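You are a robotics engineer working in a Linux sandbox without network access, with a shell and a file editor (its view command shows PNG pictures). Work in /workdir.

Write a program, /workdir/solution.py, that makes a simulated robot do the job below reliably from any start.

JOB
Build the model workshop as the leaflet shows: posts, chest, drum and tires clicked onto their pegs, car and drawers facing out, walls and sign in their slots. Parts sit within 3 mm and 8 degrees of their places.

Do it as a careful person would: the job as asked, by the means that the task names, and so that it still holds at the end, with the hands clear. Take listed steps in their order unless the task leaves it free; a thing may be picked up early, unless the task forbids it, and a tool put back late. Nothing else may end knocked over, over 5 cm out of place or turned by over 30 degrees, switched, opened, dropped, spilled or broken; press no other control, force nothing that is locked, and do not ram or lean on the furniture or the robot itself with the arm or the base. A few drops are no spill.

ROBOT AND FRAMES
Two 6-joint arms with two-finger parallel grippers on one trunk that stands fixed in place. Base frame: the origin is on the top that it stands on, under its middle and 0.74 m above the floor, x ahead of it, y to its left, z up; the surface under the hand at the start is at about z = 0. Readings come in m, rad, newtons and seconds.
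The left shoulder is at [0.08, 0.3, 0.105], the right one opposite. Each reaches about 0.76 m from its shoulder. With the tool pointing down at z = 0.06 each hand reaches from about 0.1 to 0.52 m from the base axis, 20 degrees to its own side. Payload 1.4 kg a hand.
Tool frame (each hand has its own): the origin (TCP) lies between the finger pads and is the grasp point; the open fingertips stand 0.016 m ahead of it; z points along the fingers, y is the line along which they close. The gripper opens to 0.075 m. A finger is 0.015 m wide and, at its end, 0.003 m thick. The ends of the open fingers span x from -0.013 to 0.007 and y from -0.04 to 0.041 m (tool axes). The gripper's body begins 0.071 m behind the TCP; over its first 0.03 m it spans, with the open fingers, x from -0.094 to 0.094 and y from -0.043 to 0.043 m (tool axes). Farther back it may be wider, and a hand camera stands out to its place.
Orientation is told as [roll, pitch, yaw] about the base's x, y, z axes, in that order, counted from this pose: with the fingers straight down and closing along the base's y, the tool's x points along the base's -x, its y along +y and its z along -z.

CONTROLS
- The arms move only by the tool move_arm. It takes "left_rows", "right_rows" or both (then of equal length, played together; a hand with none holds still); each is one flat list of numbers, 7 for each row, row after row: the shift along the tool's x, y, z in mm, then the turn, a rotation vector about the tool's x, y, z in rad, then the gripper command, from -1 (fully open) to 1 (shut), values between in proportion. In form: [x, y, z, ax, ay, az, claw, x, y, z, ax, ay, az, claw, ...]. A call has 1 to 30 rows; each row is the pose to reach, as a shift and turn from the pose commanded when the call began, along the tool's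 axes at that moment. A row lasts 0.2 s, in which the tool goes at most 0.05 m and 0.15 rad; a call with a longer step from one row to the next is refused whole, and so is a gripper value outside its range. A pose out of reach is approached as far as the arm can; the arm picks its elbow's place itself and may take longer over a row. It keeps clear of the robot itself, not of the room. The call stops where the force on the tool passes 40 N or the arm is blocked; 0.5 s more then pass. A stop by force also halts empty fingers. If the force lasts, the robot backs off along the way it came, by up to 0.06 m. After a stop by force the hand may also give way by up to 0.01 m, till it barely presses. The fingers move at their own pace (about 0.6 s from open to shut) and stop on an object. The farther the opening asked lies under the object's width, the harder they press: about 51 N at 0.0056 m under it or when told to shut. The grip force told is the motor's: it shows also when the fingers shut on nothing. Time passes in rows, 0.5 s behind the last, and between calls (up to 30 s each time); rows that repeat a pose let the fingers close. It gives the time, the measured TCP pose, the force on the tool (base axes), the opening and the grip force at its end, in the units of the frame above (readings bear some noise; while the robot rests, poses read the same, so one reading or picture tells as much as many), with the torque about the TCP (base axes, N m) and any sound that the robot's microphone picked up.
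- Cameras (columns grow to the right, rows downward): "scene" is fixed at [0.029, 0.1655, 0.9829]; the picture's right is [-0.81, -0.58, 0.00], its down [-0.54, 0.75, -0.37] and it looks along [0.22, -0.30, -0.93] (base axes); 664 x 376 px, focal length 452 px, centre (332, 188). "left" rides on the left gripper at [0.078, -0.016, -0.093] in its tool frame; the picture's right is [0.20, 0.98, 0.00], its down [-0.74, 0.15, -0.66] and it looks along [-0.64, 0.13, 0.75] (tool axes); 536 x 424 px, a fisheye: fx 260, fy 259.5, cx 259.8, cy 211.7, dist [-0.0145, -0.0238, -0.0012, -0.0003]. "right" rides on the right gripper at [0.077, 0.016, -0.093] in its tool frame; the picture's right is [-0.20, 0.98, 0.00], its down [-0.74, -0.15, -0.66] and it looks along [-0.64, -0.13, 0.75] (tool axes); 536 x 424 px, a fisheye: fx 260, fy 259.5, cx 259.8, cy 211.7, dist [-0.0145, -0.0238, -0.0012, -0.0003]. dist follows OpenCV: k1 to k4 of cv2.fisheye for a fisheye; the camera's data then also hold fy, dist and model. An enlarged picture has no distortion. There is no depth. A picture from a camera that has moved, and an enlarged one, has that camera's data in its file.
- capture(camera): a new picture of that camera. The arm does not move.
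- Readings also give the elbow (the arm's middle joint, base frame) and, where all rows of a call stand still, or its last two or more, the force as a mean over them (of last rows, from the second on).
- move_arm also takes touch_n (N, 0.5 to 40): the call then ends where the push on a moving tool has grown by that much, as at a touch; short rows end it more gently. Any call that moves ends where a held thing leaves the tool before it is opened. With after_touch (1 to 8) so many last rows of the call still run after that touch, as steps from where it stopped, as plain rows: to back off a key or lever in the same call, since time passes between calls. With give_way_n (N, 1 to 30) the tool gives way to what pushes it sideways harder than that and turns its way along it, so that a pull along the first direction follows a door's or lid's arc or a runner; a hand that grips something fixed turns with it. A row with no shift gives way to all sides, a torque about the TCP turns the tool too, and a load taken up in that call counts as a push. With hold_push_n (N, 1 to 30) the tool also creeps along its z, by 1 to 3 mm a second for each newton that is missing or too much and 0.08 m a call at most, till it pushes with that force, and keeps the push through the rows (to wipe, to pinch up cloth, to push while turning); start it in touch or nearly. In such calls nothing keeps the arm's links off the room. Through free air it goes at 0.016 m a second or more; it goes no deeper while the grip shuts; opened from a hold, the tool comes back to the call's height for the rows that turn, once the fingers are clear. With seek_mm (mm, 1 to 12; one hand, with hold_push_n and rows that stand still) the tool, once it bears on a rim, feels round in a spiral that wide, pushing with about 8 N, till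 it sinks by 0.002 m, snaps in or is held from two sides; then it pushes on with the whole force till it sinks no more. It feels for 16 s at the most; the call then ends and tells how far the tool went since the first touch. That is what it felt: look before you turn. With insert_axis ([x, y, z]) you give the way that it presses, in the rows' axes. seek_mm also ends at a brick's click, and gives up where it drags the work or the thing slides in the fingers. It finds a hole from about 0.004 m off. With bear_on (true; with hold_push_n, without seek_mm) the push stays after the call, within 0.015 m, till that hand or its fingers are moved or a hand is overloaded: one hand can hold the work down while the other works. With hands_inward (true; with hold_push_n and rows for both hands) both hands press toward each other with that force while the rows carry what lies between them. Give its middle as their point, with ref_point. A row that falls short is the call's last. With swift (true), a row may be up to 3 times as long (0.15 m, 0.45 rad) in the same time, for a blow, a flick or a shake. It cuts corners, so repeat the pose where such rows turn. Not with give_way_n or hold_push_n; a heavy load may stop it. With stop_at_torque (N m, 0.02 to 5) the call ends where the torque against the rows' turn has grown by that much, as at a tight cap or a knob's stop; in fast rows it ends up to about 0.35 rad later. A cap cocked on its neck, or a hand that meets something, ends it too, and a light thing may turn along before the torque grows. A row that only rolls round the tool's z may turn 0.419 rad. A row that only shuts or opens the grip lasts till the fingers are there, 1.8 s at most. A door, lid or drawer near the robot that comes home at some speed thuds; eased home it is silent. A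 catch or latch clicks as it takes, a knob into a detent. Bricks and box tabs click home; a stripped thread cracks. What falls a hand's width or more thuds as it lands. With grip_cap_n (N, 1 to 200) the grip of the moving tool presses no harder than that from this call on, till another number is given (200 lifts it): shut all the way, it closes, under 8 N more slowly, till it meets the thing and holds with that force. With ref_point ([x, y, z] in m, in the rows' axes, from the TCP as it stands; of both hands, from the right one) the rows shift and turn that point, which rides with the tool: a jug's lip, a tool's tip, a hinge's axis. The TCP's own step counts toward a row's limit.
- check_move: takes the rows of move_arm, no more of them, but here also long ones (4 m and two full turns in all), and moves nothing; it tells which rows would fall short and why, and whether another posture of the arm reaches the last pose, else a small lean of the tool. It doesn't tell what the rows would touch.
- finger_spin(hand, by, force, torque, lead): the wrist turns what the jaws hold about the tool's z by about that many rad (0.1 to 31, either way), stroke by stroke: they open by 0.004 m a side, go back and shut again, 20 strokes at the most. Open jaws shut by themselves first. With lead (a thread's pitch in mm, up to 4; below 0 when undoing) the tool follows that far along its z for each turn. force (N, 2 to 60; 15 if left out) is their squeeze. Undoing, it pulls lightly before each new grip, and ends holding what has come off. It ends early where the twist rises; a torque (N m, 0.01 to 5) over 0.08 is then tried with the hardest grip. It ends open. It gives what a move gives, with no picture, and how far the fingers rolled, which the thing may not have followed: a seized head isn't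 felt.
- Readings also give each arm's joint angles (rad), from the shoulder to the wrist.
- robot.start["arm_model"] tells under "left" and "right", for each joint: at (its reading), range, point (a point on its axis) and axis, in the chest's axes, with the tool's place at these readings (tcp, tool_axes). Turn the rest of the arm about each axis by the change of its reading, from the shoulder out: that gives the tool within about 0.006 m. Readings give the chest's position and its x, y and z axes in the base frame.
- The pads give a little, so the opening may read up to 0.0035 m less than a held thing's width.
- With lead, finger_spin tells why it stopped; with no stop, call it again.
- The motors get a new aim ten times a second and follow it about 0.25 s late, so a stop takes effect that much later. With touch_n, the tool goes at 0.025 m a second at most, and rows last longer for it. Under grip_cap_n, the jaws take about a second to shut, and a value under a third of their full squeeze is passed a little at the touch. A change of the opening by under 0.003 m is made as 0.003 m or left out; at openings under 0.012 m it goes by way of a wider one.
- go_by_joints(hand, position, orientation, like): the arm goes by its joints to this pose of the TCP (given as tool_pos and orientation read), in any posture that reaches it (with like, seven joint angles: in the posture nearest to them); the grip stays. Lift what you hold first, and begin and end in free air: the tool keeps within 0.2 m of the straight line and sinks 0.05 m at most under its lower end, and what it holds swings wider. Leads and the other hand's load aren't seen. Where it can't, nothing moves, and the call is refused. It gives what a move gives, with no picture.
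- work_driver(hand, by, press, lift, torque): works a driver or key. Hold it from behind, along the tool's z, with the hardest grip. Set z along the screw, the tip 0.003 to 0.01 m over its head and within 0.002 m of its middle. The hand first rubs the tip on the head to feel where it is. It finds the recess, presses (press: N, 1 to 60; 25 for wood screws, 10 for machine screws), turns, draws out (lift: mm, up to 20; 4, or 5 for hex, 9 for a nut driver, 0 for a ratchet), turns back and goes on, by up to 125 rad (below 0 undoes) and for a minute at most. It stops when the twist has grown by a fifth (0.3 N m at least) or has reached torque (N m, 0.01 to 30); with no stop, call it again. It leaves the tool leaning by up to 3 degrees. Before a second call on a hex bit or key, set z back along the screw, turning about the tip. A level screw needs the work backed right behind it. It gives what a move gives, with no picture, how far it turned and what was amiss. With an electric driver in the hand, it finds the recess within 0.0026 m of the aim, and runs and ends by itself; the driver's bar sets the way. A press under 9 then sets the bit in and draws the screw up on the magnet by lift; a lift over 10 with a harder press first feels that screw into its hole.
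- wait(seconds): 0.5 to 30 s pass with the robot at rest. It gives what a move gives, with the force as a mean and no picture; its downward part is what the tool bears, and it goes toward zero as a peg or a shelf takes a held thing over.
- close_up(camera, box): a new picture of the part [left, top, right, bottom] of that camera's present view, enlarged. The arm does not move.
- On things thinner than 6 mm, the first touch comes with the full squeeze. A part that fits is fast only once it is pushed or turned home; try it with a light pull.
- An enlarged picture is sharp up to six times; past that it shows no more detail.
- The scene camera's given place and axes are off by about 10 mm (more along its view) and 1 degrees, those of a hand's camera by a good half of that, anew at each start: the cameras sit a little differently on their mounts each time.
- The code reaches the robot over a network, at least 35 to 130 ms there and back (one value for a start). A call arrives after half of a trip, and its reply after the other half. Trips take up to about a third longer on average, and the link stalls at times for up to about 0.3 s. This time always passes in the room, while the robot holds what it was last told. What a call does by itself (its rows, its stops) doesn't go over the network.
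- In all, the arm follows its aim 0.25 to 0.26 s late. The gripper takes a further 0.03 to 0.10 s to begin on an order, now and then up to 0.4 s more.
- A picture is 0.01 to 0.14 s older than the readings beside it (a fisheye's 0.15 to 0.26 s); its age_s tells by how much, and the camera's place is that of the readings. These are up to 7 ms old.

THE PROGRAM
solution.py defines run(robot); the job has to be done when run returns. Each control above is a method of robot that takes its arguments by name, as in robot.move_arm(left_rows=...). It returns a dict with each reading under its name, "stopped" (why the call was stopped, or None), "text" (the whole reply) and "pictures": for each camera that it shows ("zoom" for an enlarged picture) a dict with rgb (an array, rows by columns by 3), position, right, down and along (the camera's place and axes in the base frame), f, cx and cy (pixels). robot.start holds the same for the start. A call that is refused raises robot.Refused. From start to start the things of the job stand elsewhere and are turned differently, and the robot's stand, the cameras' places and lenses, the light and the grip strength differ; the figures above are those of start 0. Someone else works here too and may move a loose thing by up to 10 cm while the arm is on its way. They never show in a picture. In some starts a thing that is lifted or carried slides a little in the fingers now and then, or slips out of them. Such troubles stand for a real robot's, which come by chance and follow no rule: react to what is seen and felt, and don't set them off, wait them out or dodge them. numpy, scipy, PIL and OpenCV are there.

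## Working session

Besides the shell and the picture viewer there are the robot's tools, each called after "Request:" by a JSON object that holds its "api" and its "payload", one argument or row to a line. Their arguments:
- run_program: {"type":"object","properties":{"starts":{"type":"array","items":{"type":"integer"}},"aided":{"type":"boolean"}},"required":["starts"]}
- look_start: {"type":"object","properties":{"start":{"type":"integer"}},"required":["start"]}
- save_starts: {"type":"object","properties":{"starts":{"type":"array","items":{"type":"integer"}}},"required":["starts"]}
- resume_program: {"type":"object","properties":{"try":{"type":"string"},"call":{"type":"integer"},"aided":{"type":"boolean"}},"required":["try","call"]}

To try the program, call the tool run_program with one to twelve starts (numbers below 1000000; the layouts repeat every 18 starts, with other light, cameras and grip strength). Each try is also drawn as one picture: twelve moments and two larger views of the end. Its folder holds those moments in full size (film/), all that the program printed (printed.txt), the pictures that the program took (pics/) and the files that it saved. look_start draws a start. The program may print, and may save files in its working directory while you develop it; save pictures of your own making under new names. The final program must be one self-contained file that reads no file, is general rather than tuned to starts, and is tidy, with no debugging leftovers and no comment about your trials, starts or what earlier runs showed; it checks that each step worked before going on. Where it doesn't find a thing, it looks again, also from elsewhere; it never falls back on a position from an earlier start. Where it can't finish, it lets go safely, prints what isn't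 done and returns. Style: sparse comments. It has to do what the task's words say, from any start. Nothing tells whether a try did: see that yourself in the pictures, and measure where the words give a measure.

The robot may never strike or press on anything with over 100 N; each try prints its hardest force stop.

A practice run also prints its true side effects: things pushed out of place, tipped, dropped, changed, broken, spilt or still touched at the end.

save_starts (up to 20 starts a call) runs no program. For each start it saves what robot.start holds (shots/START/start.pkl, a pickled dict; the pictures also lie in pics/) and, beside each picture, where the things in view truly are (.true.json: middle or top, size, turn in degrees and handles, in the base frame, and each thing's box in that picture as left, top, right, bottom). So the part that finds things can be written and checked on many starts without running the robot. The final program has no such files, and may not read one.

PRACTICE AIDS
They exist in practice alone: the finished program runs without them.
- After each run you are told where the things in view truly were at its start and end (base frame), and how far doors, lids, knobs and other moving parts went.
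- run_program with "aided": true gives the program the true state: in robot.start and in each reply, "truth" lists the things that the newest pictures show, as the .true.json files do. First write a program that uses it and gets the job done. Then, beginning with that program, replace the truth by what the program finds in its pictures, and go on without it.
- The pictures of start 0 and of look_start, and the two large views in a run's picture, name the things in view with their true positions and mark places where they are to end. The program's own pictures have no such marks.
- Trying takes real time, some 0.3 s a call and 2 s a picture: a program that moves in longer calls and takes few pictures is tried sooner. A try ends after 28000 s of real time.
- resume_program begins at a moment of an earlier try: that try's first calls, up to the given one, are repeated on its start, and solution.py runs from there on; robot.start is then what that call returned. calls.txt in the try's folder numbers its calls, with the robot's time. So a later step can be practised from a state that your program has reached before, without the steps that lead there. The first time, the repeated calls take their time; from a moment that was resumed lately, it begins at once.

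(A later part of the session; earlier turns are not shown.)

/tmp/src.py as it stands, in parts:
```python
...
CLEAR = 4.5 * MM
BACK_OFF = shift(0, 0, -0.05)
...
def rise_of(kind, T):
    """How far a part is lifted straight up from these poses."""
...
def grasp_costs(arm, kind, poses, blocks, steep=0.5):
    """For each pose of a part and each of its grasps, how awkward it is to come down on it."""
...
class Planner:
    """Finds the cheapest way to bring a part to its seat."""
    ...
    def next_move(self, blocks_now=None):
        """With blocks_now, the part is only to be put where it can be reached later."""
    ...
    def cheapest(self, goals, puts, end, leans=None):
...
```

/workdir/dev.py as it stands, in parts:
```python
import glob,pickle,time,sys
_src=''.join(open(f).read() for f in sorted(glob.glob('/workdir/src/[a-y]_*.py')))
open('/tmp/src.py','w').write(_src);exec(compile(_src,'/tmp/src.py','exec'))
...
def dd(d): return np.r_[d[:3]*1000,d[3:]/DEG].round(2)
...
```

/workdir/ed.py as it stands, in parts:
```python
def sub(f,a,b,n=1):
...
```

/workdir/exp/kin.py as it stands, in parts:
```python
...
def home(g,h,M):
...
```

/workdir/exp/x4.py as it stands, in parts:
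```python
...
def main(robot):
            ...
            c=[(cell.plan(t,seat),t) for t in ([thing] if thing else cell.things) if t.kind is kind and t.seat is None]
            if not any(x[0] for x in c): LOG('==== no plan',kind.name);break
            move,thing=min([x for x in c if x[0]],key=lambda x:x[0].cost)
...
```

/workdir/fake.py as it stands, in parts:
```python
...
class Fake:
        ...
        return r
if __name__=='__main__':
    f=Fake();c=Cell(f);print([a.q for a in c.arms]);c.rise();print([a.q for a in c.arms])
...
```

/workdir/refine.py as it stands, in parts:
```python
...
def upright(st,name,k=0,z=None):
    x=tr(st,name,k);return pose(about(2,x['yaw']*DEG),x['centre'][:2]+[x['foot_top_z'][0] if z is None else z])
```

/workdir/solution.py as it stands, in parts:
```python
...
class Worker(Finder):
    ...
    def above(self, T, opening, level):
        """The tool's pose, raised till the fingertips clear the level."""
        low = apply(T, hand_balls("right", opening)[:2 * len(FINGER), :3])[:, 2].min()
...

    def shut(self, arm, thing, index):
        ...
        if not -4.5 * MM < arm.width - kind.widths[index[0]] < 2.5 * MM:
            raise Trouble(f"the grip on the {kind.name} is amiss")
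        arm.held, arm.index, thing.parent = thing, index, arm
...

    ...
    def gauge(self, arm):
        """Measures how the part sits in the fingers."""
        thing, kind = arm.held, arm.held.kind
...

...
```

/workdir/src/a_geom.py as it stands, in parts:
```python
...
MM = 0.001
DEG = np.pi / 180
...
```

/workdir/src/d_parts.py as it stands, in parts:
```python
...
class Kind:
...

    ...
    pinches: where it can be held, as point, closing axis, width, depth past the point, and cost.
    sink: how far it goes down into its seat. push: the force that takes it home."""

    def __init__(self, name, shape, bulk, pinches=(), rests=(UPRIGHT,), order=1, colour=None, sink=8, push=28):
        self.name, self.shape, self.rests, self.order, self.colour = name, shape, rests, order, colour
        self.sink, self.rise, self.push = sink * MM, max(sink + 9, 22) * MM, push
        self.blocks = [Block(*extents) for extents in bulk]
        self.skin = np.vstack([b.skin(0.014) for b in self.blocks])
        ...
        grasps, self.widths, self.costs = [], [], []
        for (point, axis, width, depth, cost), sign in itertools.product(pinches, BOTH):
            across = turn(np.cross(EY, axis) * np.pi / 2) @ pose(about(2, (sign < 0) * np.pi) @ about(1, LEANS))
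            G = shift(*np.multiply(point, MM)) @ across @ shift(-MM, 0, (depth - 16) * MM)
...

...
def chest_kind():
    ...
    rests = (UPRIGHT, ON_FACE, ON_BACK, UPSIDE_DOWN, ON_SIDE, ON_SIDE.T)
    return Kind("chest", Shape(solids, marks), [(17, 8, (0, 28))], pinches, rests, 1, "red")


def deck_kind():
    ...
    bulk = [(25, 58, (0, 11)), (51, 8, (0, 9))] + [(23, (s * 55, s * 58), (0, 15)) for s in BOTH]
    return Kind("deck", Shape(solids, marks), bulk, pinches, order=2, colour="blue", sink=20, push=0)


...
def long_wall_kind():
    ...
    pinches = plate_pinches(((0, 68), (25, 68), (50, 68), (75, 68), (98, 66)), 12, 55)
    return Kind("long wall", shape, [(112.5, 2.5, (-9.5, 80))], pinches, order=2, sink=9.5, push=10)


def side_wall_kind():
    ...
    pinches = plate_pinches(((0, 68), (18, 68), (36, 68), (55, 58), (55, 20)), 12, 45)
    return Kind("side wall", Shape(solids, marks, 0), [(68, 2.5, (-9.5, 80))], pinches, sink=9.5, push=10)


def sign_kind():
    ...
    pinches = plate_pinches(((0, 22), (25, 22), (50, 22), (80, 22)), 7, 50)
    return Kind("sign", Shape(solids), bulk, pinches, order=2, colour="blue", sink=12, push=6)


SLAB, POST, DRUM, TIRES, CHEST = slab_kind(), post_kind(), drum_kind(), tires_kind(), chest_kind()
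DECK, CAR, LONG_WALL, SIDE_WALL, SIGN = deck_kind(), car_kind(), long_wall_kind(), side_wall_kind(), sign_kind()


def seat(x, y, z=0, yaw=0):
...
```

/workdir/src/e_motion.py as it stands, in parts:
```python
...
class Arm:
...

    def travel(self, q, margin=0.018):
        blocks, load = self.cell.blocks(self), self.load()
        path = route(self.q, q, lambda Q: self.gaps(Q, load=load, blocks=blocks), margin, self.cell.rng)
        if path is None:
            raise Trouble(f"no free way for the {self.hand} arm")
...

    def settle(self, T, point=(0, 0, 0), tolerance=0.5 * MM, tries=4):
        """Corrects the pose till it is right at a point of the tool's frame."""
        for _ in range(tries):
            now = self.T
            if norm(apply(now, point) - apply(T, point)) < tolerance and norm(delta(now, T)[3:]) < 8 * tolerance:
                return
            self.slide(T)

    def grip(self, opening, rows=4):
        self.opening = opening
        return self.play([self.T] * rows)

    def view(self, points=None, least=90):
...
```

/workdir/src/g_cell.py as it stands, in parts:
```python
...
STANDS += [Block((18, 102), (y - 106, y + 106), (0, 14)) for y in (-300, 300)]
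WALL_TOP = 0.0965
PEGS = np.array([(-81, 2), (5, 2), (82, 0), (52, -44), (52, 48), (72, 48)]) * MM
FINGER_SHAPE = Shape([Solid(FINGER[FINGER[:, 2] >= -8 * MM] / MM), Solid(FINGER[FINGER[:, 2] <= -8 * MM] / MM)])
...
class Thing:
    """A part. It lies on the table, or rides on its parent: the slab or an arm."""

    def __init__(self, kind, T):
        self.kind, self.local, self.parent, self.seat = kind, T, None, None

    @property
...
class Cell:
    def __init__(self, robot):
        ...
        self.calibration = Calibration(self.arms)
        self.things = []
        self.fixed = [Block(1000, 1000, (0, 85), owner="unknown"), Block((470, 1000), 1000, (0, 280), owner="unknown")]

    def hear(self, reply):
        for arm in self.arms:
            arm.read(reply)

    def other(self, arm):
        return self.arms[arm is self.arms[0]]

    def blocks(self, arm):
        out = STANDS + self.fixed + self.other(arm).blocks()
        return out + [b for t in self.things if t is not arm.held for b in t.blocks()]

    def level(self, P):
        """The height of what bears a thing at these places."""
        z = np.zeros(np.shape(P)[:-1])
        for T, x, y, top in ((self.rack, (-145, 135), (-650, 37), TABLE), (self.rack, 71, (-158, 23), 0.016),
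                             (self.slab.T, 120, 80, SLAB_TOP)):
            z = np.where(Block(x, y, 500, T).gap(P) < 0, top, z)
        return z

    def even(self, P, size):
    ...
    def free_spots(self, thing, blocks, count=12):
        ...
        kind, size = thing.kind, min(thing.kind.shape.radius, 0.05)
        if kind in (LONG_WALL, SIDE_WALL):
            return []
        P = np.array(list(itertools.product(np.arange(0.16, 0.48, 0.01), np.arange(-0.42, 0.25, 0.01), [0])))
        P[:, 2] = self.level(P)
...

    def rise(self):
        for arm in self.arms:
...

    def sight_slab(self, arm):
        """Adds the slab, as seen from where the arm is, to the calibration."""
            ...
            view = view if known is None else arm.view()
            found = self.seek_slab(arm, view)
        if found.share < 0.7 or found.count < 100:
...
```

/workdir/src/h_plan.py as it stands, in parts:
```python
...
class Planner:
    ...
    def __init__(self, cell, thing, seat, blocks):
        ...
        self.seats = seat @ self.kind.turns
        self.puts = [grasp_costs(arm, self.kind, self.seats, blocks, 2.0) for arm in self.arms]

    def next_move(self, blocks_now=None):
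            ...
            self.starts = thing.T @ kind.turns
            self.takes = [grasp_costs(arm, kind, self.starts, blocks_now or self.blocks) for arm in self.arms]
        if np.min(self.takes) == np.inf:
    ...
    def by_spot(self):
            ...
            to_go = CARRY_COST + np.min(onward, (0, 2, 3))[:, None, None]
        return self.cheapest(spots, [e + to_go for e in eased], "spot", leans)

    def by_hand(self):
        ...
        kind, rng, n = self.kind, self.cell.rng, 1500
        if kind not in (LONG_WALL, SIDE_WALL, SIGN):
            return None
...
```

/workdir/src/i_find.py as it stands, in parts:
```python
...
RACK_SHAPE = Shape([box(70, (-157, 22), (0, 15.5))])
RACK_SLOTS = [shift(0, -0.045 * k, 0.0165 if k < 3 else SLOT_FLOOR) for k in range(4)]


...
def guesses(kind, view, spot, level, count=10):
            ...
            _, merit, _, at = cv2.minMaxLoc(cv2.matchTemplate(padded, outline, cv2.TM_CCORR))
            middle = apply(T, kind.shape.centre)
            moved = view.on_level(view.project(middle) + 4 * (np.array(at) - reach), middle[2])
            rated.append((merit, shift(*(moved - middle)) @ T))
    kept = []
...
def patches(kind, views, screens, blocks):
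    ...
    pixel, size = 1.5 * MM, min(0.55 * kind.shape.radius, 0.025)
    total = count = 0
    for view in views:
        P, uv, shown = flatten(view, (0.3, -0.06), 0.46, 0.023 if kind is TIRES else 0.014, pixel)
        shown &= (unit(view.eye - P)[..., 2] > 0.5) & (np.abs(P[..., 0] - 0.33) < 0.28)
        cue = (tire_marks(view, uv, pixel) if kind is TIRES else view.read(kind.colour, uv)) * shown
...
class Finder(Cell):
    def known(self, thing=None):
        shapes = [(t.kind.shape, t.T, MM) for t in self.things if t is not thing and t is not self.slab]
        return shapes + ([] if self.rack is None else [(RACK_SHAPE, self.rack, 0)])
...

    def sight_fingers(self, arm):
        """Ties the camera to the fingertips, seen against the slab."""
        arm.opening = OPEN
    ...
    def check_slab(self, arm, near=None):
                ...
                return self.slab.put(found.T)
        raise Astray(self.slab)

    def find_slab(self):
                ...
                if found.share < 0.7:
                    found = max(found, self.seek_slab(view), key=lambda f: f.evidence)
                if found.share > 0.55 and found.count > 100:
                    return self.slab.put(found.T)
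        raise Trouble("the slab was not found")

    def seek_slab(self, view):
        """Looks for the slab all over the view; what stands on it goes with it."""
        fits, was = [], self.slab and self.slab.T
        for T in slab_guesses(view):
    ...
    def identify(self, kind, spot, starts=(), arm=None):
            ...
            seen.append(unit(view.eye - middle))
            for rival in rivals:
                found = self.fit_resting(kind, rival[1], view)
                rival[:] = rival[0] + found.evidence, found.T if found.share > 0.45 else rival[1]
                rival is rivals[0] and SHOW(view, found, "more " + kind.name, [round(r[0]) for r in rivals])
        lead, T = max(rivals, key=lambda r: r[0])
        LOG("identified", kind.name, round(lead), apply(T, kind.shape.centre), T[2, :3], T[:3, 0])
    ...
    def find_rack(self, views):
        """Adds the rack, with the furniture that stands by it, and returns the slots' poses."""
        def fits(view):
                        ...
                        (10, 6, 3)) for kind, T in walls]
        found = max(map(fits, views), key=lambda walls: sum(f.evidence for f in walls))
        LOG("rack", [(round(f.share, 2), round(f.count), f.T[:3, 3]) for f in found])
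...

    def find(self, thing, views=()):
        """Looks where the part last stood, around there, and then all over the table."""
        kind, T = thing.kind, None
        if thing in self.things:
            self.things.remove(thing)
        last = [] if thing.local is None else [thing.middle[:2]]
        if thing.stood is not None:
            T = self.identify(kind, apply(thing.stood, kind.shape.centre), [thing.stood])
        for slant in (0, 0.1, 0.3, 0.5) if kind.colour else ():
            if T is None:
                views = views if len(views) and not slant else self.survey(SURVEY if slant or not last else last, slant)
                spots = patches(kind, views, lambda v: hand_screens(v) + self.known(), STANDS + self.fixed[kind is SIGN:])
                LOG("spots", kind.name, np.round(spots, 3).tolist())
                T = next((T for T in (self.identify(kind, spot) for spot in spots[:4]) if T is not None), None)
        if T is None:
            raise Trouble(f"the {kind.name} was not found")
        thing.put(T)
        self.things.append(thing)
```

```bash
cd /workdir && mkdir -p bak && cp -r src bak/src_a && cat > /tmp/e1.py <<'E'
import sys;sys.path.insert(0,'/workdir')
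from ed import sub
# parts
sub('d','''    sink: how far it goes down into its seat. push: the force that takes it home."""

    def __init__(self, name, shape, bulk, pinches=(), rests=(UPRIGHT,), order=1, colour=None, sink=8, push=28):
        self.name, self.shape, self.rests, self.order, self.colour = name, shape, rests, order, colour
        self.sink, self.rise, self.push = sink * MM, max(sink + 9, 22) * MM, push
''','''    sink: how far it goes down into its seat. foot: x and z of the outermost places that must fit."""

    def __init__(self, name, shape, bulk, pinches=(), rests=(UPRIGHT,), order=1, colour=None, sink=8, foot=(0, 0)):
        self.name, self.shape, self.rests, self.order, self.colour = name, shape, rests, order, colour
        self.sink, self.rise = sink * MM, max(sink + 9, 22) * MM
        self.feet = np.array([(s * foot[0], 0, foot[1]) for s in BOTH]) * MM
''')
sub('d','rests, 1, "red")','rests, 1, "red", foot=(10, 0))')
sub('d','sink=20, push=0)','sink=20, foot=(43, 0))')
sub('d','''pinches,
                colour="green", push=0)''','''pinches,
                colour="green")''')
sub('d','order=2, sink=9.5, push=10)','order=2, sink=9.5, foot=(99.5, -9.5))')
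sub('d','pinches, sink=9.5, push=10)','pinches, sink=9.5, foot=(55, -9.5))')
sub('d','sink=12, push=6)','sink=12, foot=(110, 0))')
sub('d','side_wall_kind(), sign_kind()\n','''side_wall_kind(), sign_kind()
PEGGED, WALLS, PLATES = (POST, DRUM, TIRES, CHEST), (LONG_WALL, SIDE_WALL), (LONG_WALL, SIDE_WALL, SIGN)
''')
# motion
sub('e','''    def travel(self, q, margin=0.018):
        blocks, load = self.cell.blocks(self), self.load()
        path = route(self.q, q, lambda Q: self.gaps(Q, load=load, blocks=blocks), margin, self.cell.rng)
        if path is None:''','''    def way(self, q, margin=0.018):
        blocks, load = self.cell.blocks(self), self.load()
        return route(self.q, q, lambda Q: self.gaps(Q, load=load, blocks=blocks), margin, self.cell.rng)

    def travel(self, q):
        path = self.room(q) > 0 and (self.way(q) or self.way(q, 0.008))
        if not path:''')
sub('e','''    def settle(self, T, point=(0, 0, 0), tolerance=0.5 * MM, tries=4):
        """Corrects the pose till it is right at a point of the tool's frame."""
        for _ in range(tries):
            now = self.T
            if norm(apply(now, point) - apply(T, point)) < tolerance and norm(delta(now, T)[3:]) < 8 * tolerance:
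                return
            self.slide(T)

    def grip(self, opening, rows=4):
        self.opening = opening
        return self.play([self.T] * rows)
''','''    def settle(self, T, points=(0, 0, 0), tolerance=0.7 * MM, tries=4):
        """Corrects the pose till it is right at these points of the tool's frame."""
        for k in range(tries):
            miss = norm((apply(self.T, points) - apply(T, points)) * [1, 1, 0.6]).max()
            if miss < tolerance * (1 + 0.1 * k) and norm(delta(self.T, T)[3:]) < 0.6 * DEG:
                return
            self.slide(T)

    def grip(self, opening, rows=4, **options):
        self.opening = opening
        return self.play([self.T] * rows, **options)

    def press(self, force, rows=10, **options):
        """Bears straight down."""
        return self.play([self.T] * rows, hold_push_n=force, insert_axis=(-self.T[2, :3]).tolist(), **options)
''')
# cell
sub('g','WALL_TOP = 0.0965\n','WALL_TOP, RACK_TOP, SLOT_FLOOR = 0.0965, 0.0165, 0.007\nRACK_SLOTS = [shift(0, -0.045 * k, RACK_TOP if k < 3 else SLOT_FLOOR) for k in range(4)]\n')
sub('i','RACK_SLOTS = [shift(0, -0.045 * k, 0.0165 if k < 3 else SLOT_FLOOR) for k in range(4)]\n','')
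sub('g','''the slab or an arm."""

    def __init__(self, kind, T):
        self.kind, self.local, self.parent, self.seat = kind, T, None, None
''','''the slab or an arm. Astray, it has to be looked for."""

    def __init__(self, kind, T=None, astray=True):
        self.kind, self.local, self.astray = kind, T, astray
        self.parent = self.seat = None
        self.shunned = np.zeros(kind.costs.shape)
''')
sub('g','''        self.things = []
''','''        self.things, self.slab, self.rack, self.clicked = [], None, None, False
''')
sub('g','''            arm.read(reply)

''','''            arm.read(reply)
        self.clicked |= any(sound in str(reply.get("heard")) for sound in ("snap", "click"))
        for arm in self.arms:
            if arm.held and arm.width < 1.5 * MM:
                thing, arm.held = arm.held, None
                thing.put(self.grounded(thing.kind, thing.T))
                self.lose(thing, "slipped out of the hand")

    def lose(self, thing, how="is not where it was"):
        thing.astray, thing.seat = True, None
        raise Trouble(f"the {thing.kind.name} {how}")

''')
sub('g','''    def blocks(self, arm):
        out = STANDS + self.fixed + self.other(arm).blocks()
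        return out + [b for t in self.things if t is not arm.held for b in t.blocks()]

    def level(self, P):
        """The height of what bears a thing at these places."""
        z = np.zeros(np.shape(P)[:-1])
        for T, x, y, top in ((self.rack, (-145, 135), (-650, 37), TABLE), (self.rack, 71, (-158, 23), 0.016),
                             (self.slab.T, 120, 80, SLAB_TOP)):
            z = np.where(Block(x, y, 500, T).gap(P) < 0, top, z)
        return z
''','''    def scenery(self, *without):
        return STANDS + self.fixed + [b for t in self.things if t not in without and t.local is not None for b in t.blocks()]

    def blocks(self, arm):
        strays = [Block(1000, 1000, (0, 32), owner="unknown")] * any(t.astray for t in self.things)
        return self.scenery(arm.held) + self.other(arm).blocks() + strays

    def level(self, P, kind=None):
        """The height of what bears a thing at these places."""
        z = np.zeros(np.shape(P)[:-1])
        for T, x, y, top in ((self.rack, (-145, 135), (-650, 37), TABLE), (self.slab.T, 120, 80, SLAB_TOP),
                             (self.rack, 71, (-158, 23), SLOT_FLOOR if kind in PLATES else RACK_TOP)):
            z = np.where(Block(x, y, 500, T).gap(P) < 0, top, z)
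        return z

    def grounded(self, kind, T):
        middle = apply(T, kind.shape.centre)
        return kind.resting(kind.levelled(T), middle, self.level(middle, kind))
''')
sub('g','''        if kind in (LONG_WALL, SIDE_WALL):
            return []
''','''        if kind in WALLS:
            slots = [self.rack @ slot @ flip for slot in RACK_SLOTS[:3] for flip in LONG_WALL.turns]
            return np.array([T for T in slots if all(b.gap(T[:3, 3] + 0.04 * EZ) > 0.015 for b in blocks)])
''')
s=open('/workdir/src/g_cell.py').read()
i=s.index('    def rise(self):');tail=s[i:];open('/workdir/src/g_cell.py','w').write(s[:i].rstrip()+'\n')
tail=tail[tail.index('    def sight_slab'):].replace('self.seek_slab(arm, view)','self.seek_slab(view)')
sub('i','    def sight_fingers(self, arm):',tail+'\n    def sight_fingers(self, arm):')
sub('i','if t is not thing and t is not self.slab]','if t not in (thing, self.slab) and not t.astray]')
sub('i','''        middle = apply(T, kind.shape.centre)
        mean = kind.resting(kind.levelled(T), middle, self.level(middle, kind))
''','''        middle, mean = apply(T, kind.shape.centre), self.grounded(kind, T)
''')
sub('i','raise Astray(self.slab)','self.lose(self.slab)')
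sub('i','''                if found.share > 0.55 and found.count > 100:
''','''                if found.share > 0.55 and found.count > 100:
                    self.slab.astray = False
''')
sub('i','fits, was = [], self.slab and self.slab.T','fits = []')
sub('i','''            for rival in rivals:
                found = self.fit_resting(kind, rival[1], view)
                rival[:] = rival[0] + found.evidence, found.T if found.share > 0.45 else rival[1]
                rival is rivals[0] and SHOW(view, found, "more " + kind.name, [round(r[0]) for r in rivals])
''','''            for rival in rivals[::-1]:
                found = self.fit_resting(kind, rival[1], view)
                rival[:] = rival[0] + found.evidence, found.T if found.share > 0.45 else rival[1]
            SHOW(view, found, "more " + kind.name, [round(r[0]) for r in rivals])
''')
sub('i','''"""Adds the rack, with the furniture that stands by it, and returns the slots' poses."""''','''"""Adds the rack, with the furniture that stands by it, if the views show its walls."""''')
sub('i','found = max(map(fits, views), key=lambda walls: sum(f.evidence for f in walls))','found = max(map(fits, views), key=lambda walls: sum(f.evidence for f in walls), default=[])')
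s=open('/workdir/src/i_find.py').read()
s=s[:s.index('    def find(self, thing')]+'''    def find(self, thing, views=()):
        """Looks where the part should be, around there, and then all over the table. If it is gone, it is struck off."""
        kind, T, tried = thing.kind, None, []
        if thing.local is not None:
            T = self.identify(kind, thing.middle, [thing.T])
        for slant in (0, 0.1, 0.3, 0.5) if kind.colour else ():
            if T is not None:
                break
            if slant or not views:
                views = self.survey(SURVEY if slant or thing.local is None else [thing.middle[:2]], slant)
            spots = patches(kind, views, lambda v: hand_screens(v) + self.known(), STANDS + self.fixed[kind is SIGN:])
            LOG("spots", kind.name, np.round(spots, 3).tolist())
            for spot in [p for p in spots if sum(norm(p - other) < 0.015 for other in tried) < 2][:3]:
                if T is None:
                    T = self.identify(kind, spot)
                    tried.append(spot)
        if T is None:
            print(f"a {kind.name} was not found")
            return self.things.remove(thing)
        thing.put(T)
        thing.astray = False
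'''
open('/workdir/src/i_find.py','w').write(s)
sub('i','''    total = count = 0
''','''    total = count = 0
    if not views:
        return []
''')
# planner
sub('h','self.puts = [grasp_costs(arm, self.kind, self.seats, blocks, 2.0) for arm in self.arms]','self.puts = [grasp_costs(arm, self.kind, self.seats, blocks, 6 if self.kind in PEGGED else 2) for arm in self.arms]')
sub('h','self.takes = [grasp_costs(arm, kind, self.starts, blocks_now or self.blocks) for arm in self.arms]','self.takes = [grasp_costs(arm, kind, self.starts, blocks_now or self.blocks) + thing.shunned for arm in self.arms]')
sub('h','if kind not in (LONG_WALL, SIDE_WALL, SIGN):','if kind not in PLATES:')
sub('h','''        return self.cheapest(spots, [e + to_go for e in eased], "spot", leans)''','''        if self.thing.parent in self.arms:
            to_go = np.minimum(to_go, 100)
        return self.cheapest(spots, [e + to_go for e in eased], "spot", leans)''')
E
python3 /tmp/e1.py && cat > src/j_hands.py <<'E'


# ---------------------------------------------------------------- handling the parts

class Worker(Finder):
    def look_at(self, arm, thing):
        """Fits a part that stands free, from where the arm is."""
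        view = self.zoom(arm, thing.middle, thing.kind.shape.radius + 6 * MM)
        if thing.kind in PLATES or thing.parent is self.slab:
            cov = spread((3, 3, 2), (1.5, 1.5, 1.5) if thing.kind in PLATES else 3)
            found = self.refit(thing.kind, thing.T, cov, view, thing)
        else:
            found = self.fit_resting(thing.kind, thing.T, view, thing)
        SHOW(view, found, "look " + thing.kind.name, dd(delta(thing.T, found.T)))
        return found

    def above(self, T, opening, level):
        """The tool's pose, raised till the fingertips clear the level."""
        low = apply(T, hand_balls("right", opening)[:2 * len(FINGER), :3])[:, 2].min()
        return lifted(T, max(level + 2 * MM - low, 0))

    def roomy(self, arm, T, thing, snug):
        """The widest opening for which there is room at this pose."""
        q, blocks = arm.inverse(T)[None], self.scenery(thing)
        wide = [w for w in np.minimum([snug + 0.02, snug + 0.008], OPEN) if arm.gaps(q, w, blocks=blocks)[0] > 5 * MM]
        return max(wide, default=snug)

    def shut(self, arm, thing, index):
        kind, grasp = thing.kind, thing.kind.grasps[index]
        off = inv(arm.T) @ thing.T @ grasp
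        arm.grip(0, 5, grip_cap_n=25 if kind is TIRES else 200)
        LOG("shut", round(arm.width / MM, 1), dd(delta(np.eye(4), off)))
        if not (-9.5 if kind is TIRES else -3) * MM < arm.width - kind.widths[index[0]] < 3 * MM:
            thing.shunned[index[0], np.arange(index[1] - 2, index[1] + 3) % len(LEANS)] += 1
            arm.grip(min(max(arm.width, kind.widths[index[0]]) + 2 * CLEAR, OPEN))
            thing.astray = thing.parent not in self.arms
            raise Trouble(f"the grip on the {kind.name} is amiss")
        arm.held, arm.index, thing.parent = thing, index, arm
        thing.local = pose(about(1, rotvec(off)[1]), off[:3, 3] * [1, 0, 1]) @ inv(grasp)

    def take(self, thing, move):
        arm, kind = move.arm, thing.kind
        grasp, snug = kind.grasps[move.index], kind.widths[move.index[0]] + 2 * CLEAR
        thing.put(move.start, thing.parent)
        rise = rise_of(kind, thing.T)
        hover = lifted(thing.T @ grasp, rise)
        self.park(self.other(arm))
        arm.opening = self.roomy(arm, hover, thing, snug)
        arm.travel(arm.inverse(hover))
        found = self.look_at(arm, thing)
        if found.share < 0.4:
            thing.shunned[move.index[0], np.arange(move.index[1] - 2, move.index[1] + 3) % len(LEANS)] += 0.5
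            self.lose(thing)
        thing.put(found.T, thing.parent)
        if apart(kind, move.start, found.T)[0] > 7 * MM:
            raise Trouble(f"the {kind.name} has shifted")
        T = self.above(thing.T @ grasp, snug, self.level(thing.middle))
        arm.opening = snug
        arm.slide(lifted(T, 0.8 * rise), rest=2)
        arm.slide(lifted(T, 2 * MM), 0.008)
        arm.settle(T)
        self.shut(arm, thing, move.index)
        arm.slide(lifted(arm.T, rise), 0.008)

    def gauge(self, arm):
        """Measures how the part sits in the fingers."""
        thing, kind = arm.held, arm.held.kind
        for mm, deg, least in ((1.5, 4, 0.5), (4, 12, 0.4)):
            view = arm.view(apply(thing.T, kind.shape.points + unit(kind.shape.points - kind.shape.centre) * 4 * mm * MM))
            starts = [arm.T @ turn(EY * k * deg * DEG) @ thing.local for k in ((0,) if mm < 2 else (0, -1, 1, -2, 2))]
            cov = about_point(spread((mm, 0.5, mm), (1, deg, 1)), thing.T, arm.T[:3, 3], arm.T[:3, :3])
            found = likeliest([self.refit(kind, T, cov, view, thing, 1.5 + mm, thing.T) for T in starts], thing.T, cov)
            SHOW(view, found, "gauge " + kind.name, dd(delta(np.eye(4), inv(arm.T) @ found.T @ inv(thing.local))))
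            if found.share > least:
                thing.put(found.T, arm)
                i = arm.index[0]
                likeness = (kind.grasps[i, :, :3, :3] * thing.local[:3, :3].T).sum((1, 2))
                arm.index = i, (likeness - kind.costs[i]).argmax()
                return

    def witness(self, arm, target):
        """Measures the held part against the slab with the other hand's camera."""
        thing, other = arm.held, self.other(arm)
        view = other.view(np.vstack([apply(thing.T, thing.kind.shape.points), target + ring(0.07, 0)]))
        slab = self.fit_slab(view)
        if slab.share < 0.6 or slab.count < 90:
            return False
        view.T = self.slab.T @ inv(slab.T) @ view.T
        mm, deg = ((2.5, 0.6, 2.5), (0.7, 2, 0.7)) if thing.kind in PLATES else ((0.8, 0.4, 0.8), 1.5)
        cov = about_point(spread(mm, deg), thing.T, arm.T[:3, 3], arm.T[:3, :3])
        found = self.refit(thing.kind, thing.T, cov, view, thing, 3)
        SHOW(view, found, "witness " + thing.kind.name, dd(delta(np.eye(4), inv(thing.T) @ found.T)))
        if found.share > 0.45:
            thing.put(found.T, arm)
        return found.share > 0.45

    def post_witness(self, arm, target):
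        """Brings the other camera to where it sees the held part from the side."""
        thing, other = arm.held, self.other(arm)
        own = unit((arm.T @ arm.mount)[:3, 3] - target)
        telling = thing.T[:3, 1] if thing.kind in PLATES else unit(np.cross(own, EZ))

        def cost(E, Q):
            d = unit(E[:, :3, 3] - target)
            fresh = 3 * (other.effort(Q) < 0.25) + 0.05 * other.effort(Q)
            return 3 * np.abs(d[:, 2] - 0.68) - 1.5 * np.abs(d @ telling) + 4 * norm(E[:, :3, 3] - target) + fresh
        other.opening = OPEN
        for q in other.vantages(target, (0.15, 0.32), cost, 3, 0.028, thing):
            path = other.way(q)
            if path:
                other.follow(path)
                return True
        return False

    def let_go(self, arm, rise, parent=None):
        thing, T = arm.held, arm.T
        thing.put(thing.T, parent)
        arm.held = None
        arm.grip(self.roomy(arm, T, thing, thing.kind.widths[arm.index[0]] + 2 * CLEAR))
        LOG("opened", dd(delta(T, arm.T)), arm.force)
        arm.slide(lifted(T, rise), 0.008)

    def set_down(self, thing, move):
        arm, kind = move.arm, thing.kind
        slant = inv(kind.grasps[move.index]) @ kind.grasps[move.release]
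        rise = rise_of(kind, move.goal)
        self.park(self.other(arm))
        arm.travel(arm.inverse(lifted(move.goal @ inv(thing.local) @ slant, rise)))
        self.gauge(arm)
        T, level = move.goal @ inv(thing.local) @ slant, self.level(move.goal[:3, 3], kind)
        T = lifted(T, level - apply(T @ thing.local, kind.shape.points)[:, 2].min())
        T = self.above(T, arm.width + 2 * CLEAR, level)
        self.approach(arm, lifted(T, 3 * MM))
        arm.settle(T)
        self.let_go(arm, rise)
        thing.put(move.goal)
        found = self.look_at(arm, thing)
        if found.share < 0.5:
            self.lose(thing, "did not stay as it was put")
        thing.put(found.T)

    def approach(self, arm, T):
        """Takes the held part straight to the pose, unless it has slid so far that the hand no longer fits there."""
        q = arm.inverse(T)
        if arm.room(q) < 0 or arm.gaps(q[None], arm.width)[0] < -MM:
            raise Trouble(f"the {arm.held.kind.name} sits badly in the fingers")
        arm.slide(T, 0.006)

    def hand_over(self, thing, move):
        giver, taker, kind = move.arm, self.other(move.arm), thing.kind
        grasp = kind.grasps[move.release]
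        self.park(taker)
        giver.travel(giver.inverse(move.goal @ inv(thing.local)))
        self.gauge(giver)
        taker.opening = 0.03
        taker.travel(taker.inverse(thing.T @ grasp @ BACK_OFF))
        for back, mm in ((0.025, 5), (0.005, 2)):
            view = taker.view(apply(thing.T, kind.shape.points))
            cov = about_point(spread(mm, mm / 4), thing.T, (thing.T @ grasp)[:3, 3])
            found = self.refit(kind, thing.T, cov, view, thing, mm)
            SHOW(view, found, "meet", dd(delta(thing.T @ grasp, found.T @ grasp)))
            if found.share > 0.45:
                thing.put(found.T, giver)
            taker.slide(thing.T @ grasp @ shift(0, 0, -back), 0.008)
        taker.settle(thing.T @ grasp)
        self.shut(taker, thing, move.release)
        LOG("both", giver.force, taker.force)
        giver.held = None
        giver.grip(0.025)
        giver.slide(giver.T @ BACK_OFF)

    def aim(self, thing, seat, height, aside=0.0):
        return self.slab.T @ shift(0, -aside, height) @ seat @ inv(thing.local)

    def miss(self, thing, seat):
        """How far the part's feet are beside the seat and above it, and how much it is askew."""
        off = inv(self.slab.T @ seat) @ thing.T
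        feet = apply(off, thing.kind.feet) - thing.kind.feet
        LOG("   miss", (feet / MM).round(2).ravel(), (rotvec(off) / DEG).round(2), getattr(thing.parent, "force", ""))
        return norm(feet[:, :2]).max(), feet[:, 2].max(), norm(rotvec(off)[:3 if thing.kind.order else 2])

    def measure(self, arm, seat, witnessed):
        target = apply(self.slab.T, seat[:3, 3])
        self.gauge(arm)
        self.check_slab(arm, None if arm.held.kind in PLATES else target)
        return witnessed and self.witness(arm, target)

    def line_up(self, arm, seat, wary):
        """Brings the held part just over its seat; if wary, the other camera watches too."""
        thing, kind, witnessed = arm.held, arm.held.kind, False
        for k in range(6):
            if wary and not witnessed and k in (1, 2):
                witnessed = self.watching or self.post_witness(arm, apply(self.slab.T, seat[:3, 3]) + 0.02 * EZ)
            witnessed = self.measure(arm, seat, witnessed)
            self.watching = witnessed if k else self.watching
            if self.miss(thing, seat)[0] < (0.4 + 0.1 * k) * MM * (2 if kind in (CAR, SIGN) else 1) and k > 1:
                break
            T = self.aim(thing, seat, kind.sink + (1.5 if k else 4) * MM, 4 * MM * (kind is SIDE_WALL and not k))
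            self.approach(arm, T)
            arm.settle(T, apply(thing.local, kind.feet), (0.45 if k else 1.2) * MM, 8)

    def sink(self, arm, seat, feel):
        """Lowers the part into its seat and tells whether it went home."""
        thing, kind = arm.held, arm.held.kind
        self.clicked = False
        if kind is not CAR:
            arm.press(5, 12)
            LOG("light")
            if feel and not self.clicked and self.miss(thing, seat)[1] > kind.sink - 5 * MM:
                arm.press(8, seek_mm=6)
                LOG("sought")
            if not self.clicked and self.miss(thing, seat)[1] > kind.sink - 4 * MM:
                return False
        for _ in range(3):
            if self.clicked:
                break
            arm.slide(self.aim(thing, seat, 0.3 * MM), 0.003)
            arm.settle(self.aim(thing, seat, 0.3 * MM), tries=2)
            self.measure(arm, seat, self.watching)
            LOG("eased")
            beside, height, askew = self.miss(thing, seat)
            if height > kind.sink - 3 * MM or beside > 4 * MM:
                return False
            if height < 1.5 * MM and beside < 1.5 * MM and askew < (4 if kind in PEGGED else 1.5) * DEG:
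                break
        else:
            return False
        if kind not in PEGGED:
            return True
        for force in (14, 22, 30, 30):
            arm.press(force)
            LOG("pushed", force, self.clicked, arm.force)
            if self.clicked:
                break
        arm.press(2)
        return self.clicked

    def insert(self, thing, move):
        arm, kind = move.arm, thing.kind
        seat, self.watching = inv(self.slab.T) @ move.goal, False
        self.park(self.other(arm))
        arm.travel(arm.inverse(self.aim(thing, seat, kind.rise, 8 * MM * (kind is SIDE_WALL))))
        for attempt in range(6):
            self.line_up(arm, seat, kind in PLATES or attempt > 1)
            if self.sink(arm, seat, attempt % 2 and kind is not SIGN):
                LOG("HOME", kind.name, attempt)
                self.park(self.other(arm))
                return self.let_go(arm, kind.rise + 5 * MM, self.slab)
            LOG("MISSED", kind.name, attempt)
            arm.slide(lifted(arm.T, kind.sink + 5 * MM - self.miss(thing, seat)[1]), 0.006)
        raise Trouble(f"the {kind.name} does not go into its place")

    def inspect(self, thing, seat, arm):
        """Tells whether a part that was let go sits in its seat; in doubt, it is looked at from other sides."""
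        kind, seen, best = thing.kind, [], Fit(None)
        for k in range(3):
            if k:
                arm = self.visit(thing.middle, (0.18, 0.28), lambda d: 4 * np.abs(d[:, 2] - 0.75) - cdist(d, seen).min(1), arm, thing)
            if arm is None:
                break
            self.check_slab(arm)
            seen.append(unit((arm.T @ arm.mount)[:3, 3] - thing.middle))
            found = self.look_at(arm, thing)
            distance, angle = apart(kind, found.T, self.slab.T @ seat)
            LOG("inspected", kind.name, round(distance / MM, 1), round(angle / DEG, 1))
            if found.share > 0.45 and distance < 2 * MM and angle < 4 * DEG:
                return True
            if found.evidence > best.evidence:
                best, local = found, inv(self.slab.T) @ found.T
        if best.share < 0.45:
            self.lose(thing, "is not in its place")
        thing.local = local
        return False
E
cat > src/k_job.py <<'E'


# ---------------------------------------------------------------- the job

NEEDS = {DECK: POST, CAR: DECK, SIGN: SIDE_WALL}


class Job(Worker):
    def take_stock(self):
        for arm in self.arms:
            arm.follow([arm.q, arm.q - [0, 0.25, 0, 0, 0, 0]])
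        for arm in self.arms:
            self.calibrate(arm, 7)
        LOG("misfit", round(self.calibration.misfit), self.calibration.moves)
        self.slab = Thing(SLAB, self.calibration.slab, False)
        views = self.survey(SURVEY)
        if not any(self.find_rack(self.survey(SURVEY[:3], slant) if slant else views[:3]) for slant in (0, 0.2, 0.3)):
            raise Trouble("the walls were not found")
        racked = [Thing(kind, self.rack @ slot) for kind, slot in zip((LONG_WALL, SIDE_WALL, SIDE_WALL, SIGN), RACK_SLOTS)]
        self.things = [self.slab] + racked + [Thing(kind) for kind in (DECK, CAR, CHEST, DRUM, POST, POST, TIRES)]
        for thing in self.things[1:]:
            for wall in racked[:3]:
                wall.astray = wall is thing
            self.find(thing, views)
        for arm in self.arms:
            self.sight_fingers(arm)

    def withdraw(self, arm):
        """Leaves tight quarters, straight up or back along the fingers."""
        if arm.gaps(arm.q[None], load=arm.load(), blocks=self.scenery(arm.held))[0] > 8 * MM:
            return
        steps = np.arange(1, 8) * 5 * MM
        ways = [[lifted(arm.T, h) for h in steps], [arm.T @ shift(0, 0, -h) for h in steps]][:1 if arm.held else 2]
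        ways = [Q[arm.room(Q) > 0] for Q in arm.inverse(np.array(ways))]
        ways = [Q for Q in ways if len(Q)]
        if ways:
            arm.slide(arm.forward(max(ways, key=lambda Q: arm.gaps(Q, blocks=self.scenery(arm.held)).sum())[-1]), 0.008)

    def regain(self):
        """Frees the hands and looks for what has gone astray."""
        for arm in sorted(self.arms, key=lambda a: a.held is not None):
            self.withdraw(arm)
        if self.slab.astray:
            self.find_slab()
        for thing in [t for t in self.things if t.astray]:
            self.find(thing)

    def plan(self, thing, seat, *without):
        return Planner(self, thing, self.slab.T @ seat, self.scenery(thing, *without)).next_move()

    def coming(self, seat):
        """Where the parts of the steps before this seat's will stand."""
        before = itertools.takewhile(lambda step: step[1] is not seat, STEPS)
        return [b for kind, place in before for b in Thing(kind, self.slab.T @ place).blocks()]

    def plan_aside(self, thing, seat, keep_free=()):
        now = self.scenery(thing)
        return Planner(self, thing, self.slab.T @ seat, now + self.coming(seat) + list(keep_free)).next_move(now)

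    def bring(self, thing, seat, keep_free=None):
        """Brings the part to its seat or, given room to keep free, out of the way."""
        upset = False
        for _ in range(14):
            try:
                if upset:
                    self.regain()
                if thing not in self.things:
                    break
                move = self.plan(thing, seat) if keep_free is None else self.plan_aside(thing, seat, keep_free)
                if move is None:
                    LOG("==== no plan", thing.kind.name)
                    break
                LOG("====", thing.kind.name, move.arm.hand, move.end, round(move.cost, 1), move.index, move.release, "tilt", round(np.arccos(-(move.goal @ thing.kind.grasps[move.release])[2, 2]) / DEG))
                if move.arm.held is None:
                    self.take(thing, move)
                {"seat": self.insert, "spot": self.set_down, "hand": self.hand_over}[move.end](thing, move)
                if keep_free is not None:
                    return True
                if move.end == "seat" and (thing.kind in PEGGED or self.inspect(thing, seat, move.arm)):
                    thing.put(self.slab.T @ seat, self.slab)
                    thing.seat = seat
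                    return True
                upset = False
            except (Trouble, self.robot.Refused) as trouble:
                LOG("TROUBLE", trouble)
                print(trouble)
                upset = True
        self.empty_hands()
        return False

    def empty_hands(self):
        """Puts down what is still held: at a free spot, or else right below."""
        for arm in self.arms:
            try:
                if arm.held:
                    self.withdraw(arm)
                    move = self.plan_aside(arm.held, self.open_seat(arm.held.kind))
                    if move:
                        self.set_down(arm.held, move)
            except Trouble as trouble:
                print(trouble)
            if arm.held:
                low = apply(arm.held.T, arm.held.kind.shape.points)[:, 2].min()
                arm.slide(lifted(arm.T, self.level(arm.held.middle) - low), 0.005, touch_n=8)
                arm.held.astray = True
                self.let_go(arm, 0.03)
            self.withdraw(arm)

    def loose(self, kind=None):
        return [t for t in self.things[1:] if t.seat is None and kind in (None, t.kind)]

    def open_steps(self):
        return [(kind, seat) for kind, seat in STEPS if not any(t.seat is seat for t in self.things)]

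    def open_seat(self, kind):
        return next(seat for other, seat in self.open_steps() if other is kind)

    def clear_around(self, thing, seat):
        """Moves aside a loose part that keeps the hand from this one."""
        for other in sorted(self.loose(), key=lambda t: norm(t.middle - thing.middle))[1:4]:
            if other.kind not in WALLS and self.plan(thing, seat, other):
                if self.bring(other, self.open_seat(other.kind), [Block(60, 60, (0, 6), shift(*thing.middle[:2], 0))]):
                    return True
        return False

    def keep_sign_in_reach(self):
        for sign in self.loose(SIGN):
            seat = self.open_seat(SIGN)
            later = self.scenery(*self.loose()) + self.coming(seat)
            if not Planner(self, sign, self.slab.T @ seat, later).next_move():
                self.bring(sign, seat, [])

    def do_step(self, kind, seat):
        for _ in range(3):
            if any(t.astray for t in self.things):
                self.regain()
            moves = [(self.plan(thing, seat), thing) for thing in self.loose(kind)]
            if any(move for move, _ in moves):
                if self.bring(min(moves, key=lambda m: m[0].cost if m[0] else np.inf)[1], seat):
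                    return
            elif not any(self.clear_around(thing, seat) for thing in self.loose(kind)):
                LOG("==== stuck", kind.name)
                return

    def build(self):
        for kind, seat in self.open_steps():
            if kind is LONG_WALL:
                self.keep_sign_in_reach()
            if all(other is not NEEDS.get(kind) for other, _ in self.open_steps()):
                self.do_step(kind, seat)

    def leave(self):
        if self.rack is not None:
            self.empty_hands()
        for arm in self.arms:
            self.park(arm)


def run(robot):
    job = Job(robot)
    for phases in ((job.take_stock, job.build), (job.leave,)):
        try:
            for phase in phases:
                phase()
        except (Trouble, robot.Refused) as trouble:
            LOG("FATAL", trouble)
            print(trouble)
    left = [kind.name for kind, _ in job.open_steps()]
    print("not done: " + ", ".join(left) if left else "the workshop is built")
E
cat >> src/z_debug.py <<'E'
_run=run
def run(robot):
    REC[0]=robot=Rec(robot);t0=_tm.time()
    try: _run(robot)
    except Exception: LOG(_tb.format_exc());print(_tb.format_exc()[-600:])
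    finally:
        LOG('real',round(_tm.time()-t0));robot.capture(camera='scene');robot.save()
E
python3 - <<'E'
import sys;sys.path.insert(0,'/workdir')
from ed import sub
sub('z',"if 'sound' in r.get('text',''): LOG('SOUND',[l for l in r['text'].split('\\n') if 'sound' in l])","if r.get('heard'): LOG('SOUND',r['heard'])")
sub('z',"if t is not thing and t is not s.slab]","if t is not thing and t is not s.slab and not t.astray]")
sub('z',"if len(s._all)%100==0","if len(s._all)%300==0")
sub('g','self.things, self.slab, self.rack, self.clicked = [], None, None, False','self.things, self.slab, self.rack = [], None, None\n        self.clicked = self.watching = False')
E
cat > t18.py <<'E'
from fake import *
import json
LOG=SHOW=lambda *a:None
import dev;dev.LOG=dev.SHOW=LOG
NAMES={'post':POST,'deck':DECK,'coupe':CAR,'chest':CHEST,'stack':TIRES,'drum':DRUM,'long':LONG_WALL,'notched':SIDE_WALL,'sign':SIGN,'slab':SLAB}
def world(st,rng):
    T={}
    for f in glob.glob(f'/workdir/shots/{st}/pics/*.true.json'):
        for x in json.load(open(f))['things']: T[x['name']+str(x['centre'])]=x
    things=[]
    for x in T.values():
        k=[v for n,v in NAMES.items() if n in x['name']]
        if not k: continue
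        k=k[0];R=about(2,x['yaw']*DEG)
        if k is CAR: R=R@about(2,np.pi/2)
        if k is SLAB: P=pose(R,x['centre'][:2]+[SLAB_TOP])
        elif k in(LONG_WALL,SIDE_WALL): P=pose(R,x['centre'][:2]+[0.0165])
        elif k is SIGN: P=pose(R,x['centre'][:2]+[x['foot_top_z'][0]])
        elif x['tilt']>45: P=k.resting(about(2,rng.uniform(0,6.3))@k.rests[1],x['centre'])
        else: P=k.resting(R,x['centre'])
        things.append(Thing(k,P,False))
    return sorted(things,key=lambda t:t.kind is not SLAB)
class Dry(Job):
    def take(s,t,m): m.arm.held=t;m.arm.index=m.index;s.out.append(f'{t.kind.name[:4]}({m.cost:.1f})') if t is not s.last else 0;s.last=t
    def insert(s,t,m): m.arm.held=None;t.put(m.goal,s.slab);s.out[-1]+=m.arm.hand[0]+f"{np.arccos(-(m.goal@t.kind.grasps[m.release])[2,2])/DEG:.0f}"
    def set_down(s,t,m): m.arm.held=None;t.put(m.goal);s.out[-1]+=m.arm.hand[0]+"'"*int(abs(wrap(m.release[1]-m.index[1],60)))+'^'*int(m.goal[2,3]>0.018)
    def hand_over(s,t,m): o=s.other(m.arm);m.arm.held=None;o.held=t;t.put(m.goal,o);o.index=m.release;s.out[-1]+=m.arm.hand[0]+'>'
    def inspect(s,*a): return True
    def withdraw(s,a): pass
def dry(st):
    c=Dry(Fake());c.things=world(st%18,np.random.default_rng(st));c.slab=c.things[0];c.out=[];c.last=None
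    W=[t for t in c.things if t.kind is LONG_WALL][0].T.copy();W[2,3]=0;c.rack=W;c.fixed=furniture(W);return c
if __name__=='__main__':
  Fake.Refused=ZeroDivisionError
  for st in map(int,sys.argv[1:]):
    c=dry(st);t0=time.time();c.build()
    print(st,len(c.things),' '.join(c.out),round(time.time()-t0),'OPEN' if c.open_steps() else '',[k.name for k,_ in c.open_steps()],flush=True)
E
export OMP_NUM_THREADS=1 OPENBLAS_NUM_THREADS=1; (python3 t18.py 0 1 2 3 4 5 6 7 8 > /tmp/o1 2>&1 &  python3 t18.py 9 10 11 12 13 14 15 16 17 > /tmp/o2 2>&1; wait); cat /tmp/o1 /tmp/o2
```

```text
0 12 post(4.2)r'^l0 post(5.6)r'''^r0 deck(0.3)r12 car(0.9)r6 ches(5.6)r'''^r0 tire(0.3)r6 drum(6.1)rl''r0 long(1.1)l30 side(0.1)l6 side(1.9)l36 sign(1.3)l12 22  []
1 12 post(4.3)r''^l0 post(6.0)r'''^l0 deck(0.2)r6 car(0.7)r6 ches(6.7)lr''r6 tire(0.1)r0 drum(5.9)rl''r0 long(0.0)l0 side(0.0)l6 side(1.9)l36 sign(0.6)l0 27  []
2 12 post(3.8)l'^l0 post(4.5)l''^l0 deck(0.2)r6 car(2.5)rl0 ches(3.6)l'^r0 tire(2.1)rr0 drum(4.6)l''r0 long(0.0)l6 side(0.3)l12 side(0.0)l0 sign(0.8)l0 26  []
3 12 post(5.8)r'''^l0 post(6.3)r'''^l0 deck(0.8)r18 car(1.5)r18 ches(4.3)r''r6 tire(0.1)r0 drum(3.8)r''r0 long(1.5)l30 side(0.2)l12 side(1.5)l36 sign(1.3)l12 23  []
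4 12 post(3.8)r'^l0 post(5.8)rr'^l0 deck(1.0)r24 car(1.7)r18 ches(3.6)r'^r6 tire(0.1)r0 drum(6.1)rl''r0 long(1.2)l30 side(0.1)l6 side(1.1)l30 sign(1.2)l12 23  []
5 12 post(4.3)r''^l0 post(5.9)rr'^l0 deck(0.2)r6 car(0.7)r6 ches(4.1)r''r0 tire(0.1)r0 drum(6.3)ll''l0 long(0.7)l24 side(0.7)l24 side(0.0)l6 sign(1.0)l6 22  []
6 11 post(5.1)l'''^l0 post(5.9)l''^l0 deck(0.8)r18 car(2.6)rl0 tire(0.1)r0 drum(3.5)r'^l0 long(0.2)l12 side(0.2)l12 side(0.0)l0 sign(0.7)l0 18 OPEN ['chest']
7 12 post(4.5)l''^l0 post(6.0)rl''^l0 deck(0.3)r12 car(2.8)rr6 ches(4.5)r''l6 tire(0.1)r0 drum(3.8)l''l0 long(0.0)l6 side(7.7)l>r>l6 side(8.1)l>r>l18 sign(1.4)l12 52  []
8 12 post(4.0)l'^l0 post(5.9)r'''^l0 deck(0.2)r6 car(0.5)r0 ches(5.0)r''^l0 tire(0.1)r0 drum(4.3)r''r0 long(0.0)l6 side(3.1)r48 side(5.1)lr48 sign(1.8)l18 29  []
9 11 post(3.8)r'^l0 post(4.5)r''^l0 deck(0.3)r12 car(1.1)r12 ches(0.0)r0 drum(3.5)r'^l0 long(0.2)l12 side(0.0)l0 side(0.7)l24 sign(2.6)l6 32 OPEN ['tires']
10 12 post(3.8)l'^l0 post(6.5)rr'^r0 deck(0.3)r12 car(1.0)r6 ches(4.1)r''r0 tire(0.1)r0 drum(8.8)ll''r0 long(1.5)l36 side(0.2)l12 side(3.1)l48 sign(1.5)l18 47  []
11 12 post(5.8)rr'^l0 ches(5.3)l'''^r0 tire(0.1)r0 drum(5.2)r''^l0 long(7.6)l>r42 side(0.4)l18 side(0.2)l12 sign(0.9)l6 33 OPEN ['post', 'deck', 'car']
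12 12 post(3.8)l'^l0 post(5.4)r'''^l0 deck(1.0)r24 car(2.0)r24 ches(4.9)r''^r12 tire(0.1)l0 drum(5.9)rl''l0 sign(2.2)l long(0.6)l18 side(0.0)l6 side(0.9)l24 sign(0.2)l12 21  []
13 12 post(6.1)rr''^r0 post(6.1)rr''^r0 deck(0.3)r12 car(0.8)r6 ches(3.5)r'^r0 tire(0.1)r0 drum(4.5)l''l12 long(0.9)l24 side(0.0)l6 side(1.9)l36 sign(0.1)r6 24  []
14 12 post(4.1)r''^r0 post(5.3)r''^l0 deck(0.2)r6 car(0.5)r0 ches(4.3)l''l0 tire(0.1)r0 drum(6.3)rl''l0 long(0.8)l24 side(0.9)l24 side(0.0)l6 sign(1.1)l12 24  []
15 12 post(5.8)rr'^l0 post(6.2)rr'^l0 deck(1.3)r30 car(0.5)l0 ches(6.7)rl''l6 tire(0.3)r6 drum(5.9)ll''l0 long(0.3)l12 side(0.0)l0 side(0.4)l12 sign(8.3)l30 35  []
16 12 post(4.0)l''^l0 post(4.4)r''^l0 deck(0.2)r6 car(2.8)rr0 ches(4.6)r''l0 tire(0.2)r0 drum(5.8)ll''l0 long(0.0)l6 side(7.7)l>r>l0 side(7.8)l>r>l12 sign(1.1)l6 32  []
17 12 post(4.4)r''^l0 post(4.4)l''^l0 deck(0.8)r18 car(1.1)r12 ches(4.3)l''^l0 tire(0.1)r0 drum(3.8)r''l0 long(0.2)l12 side(0.3)l12 side(0.0)l0 sign(0.8)l6 19  []
```

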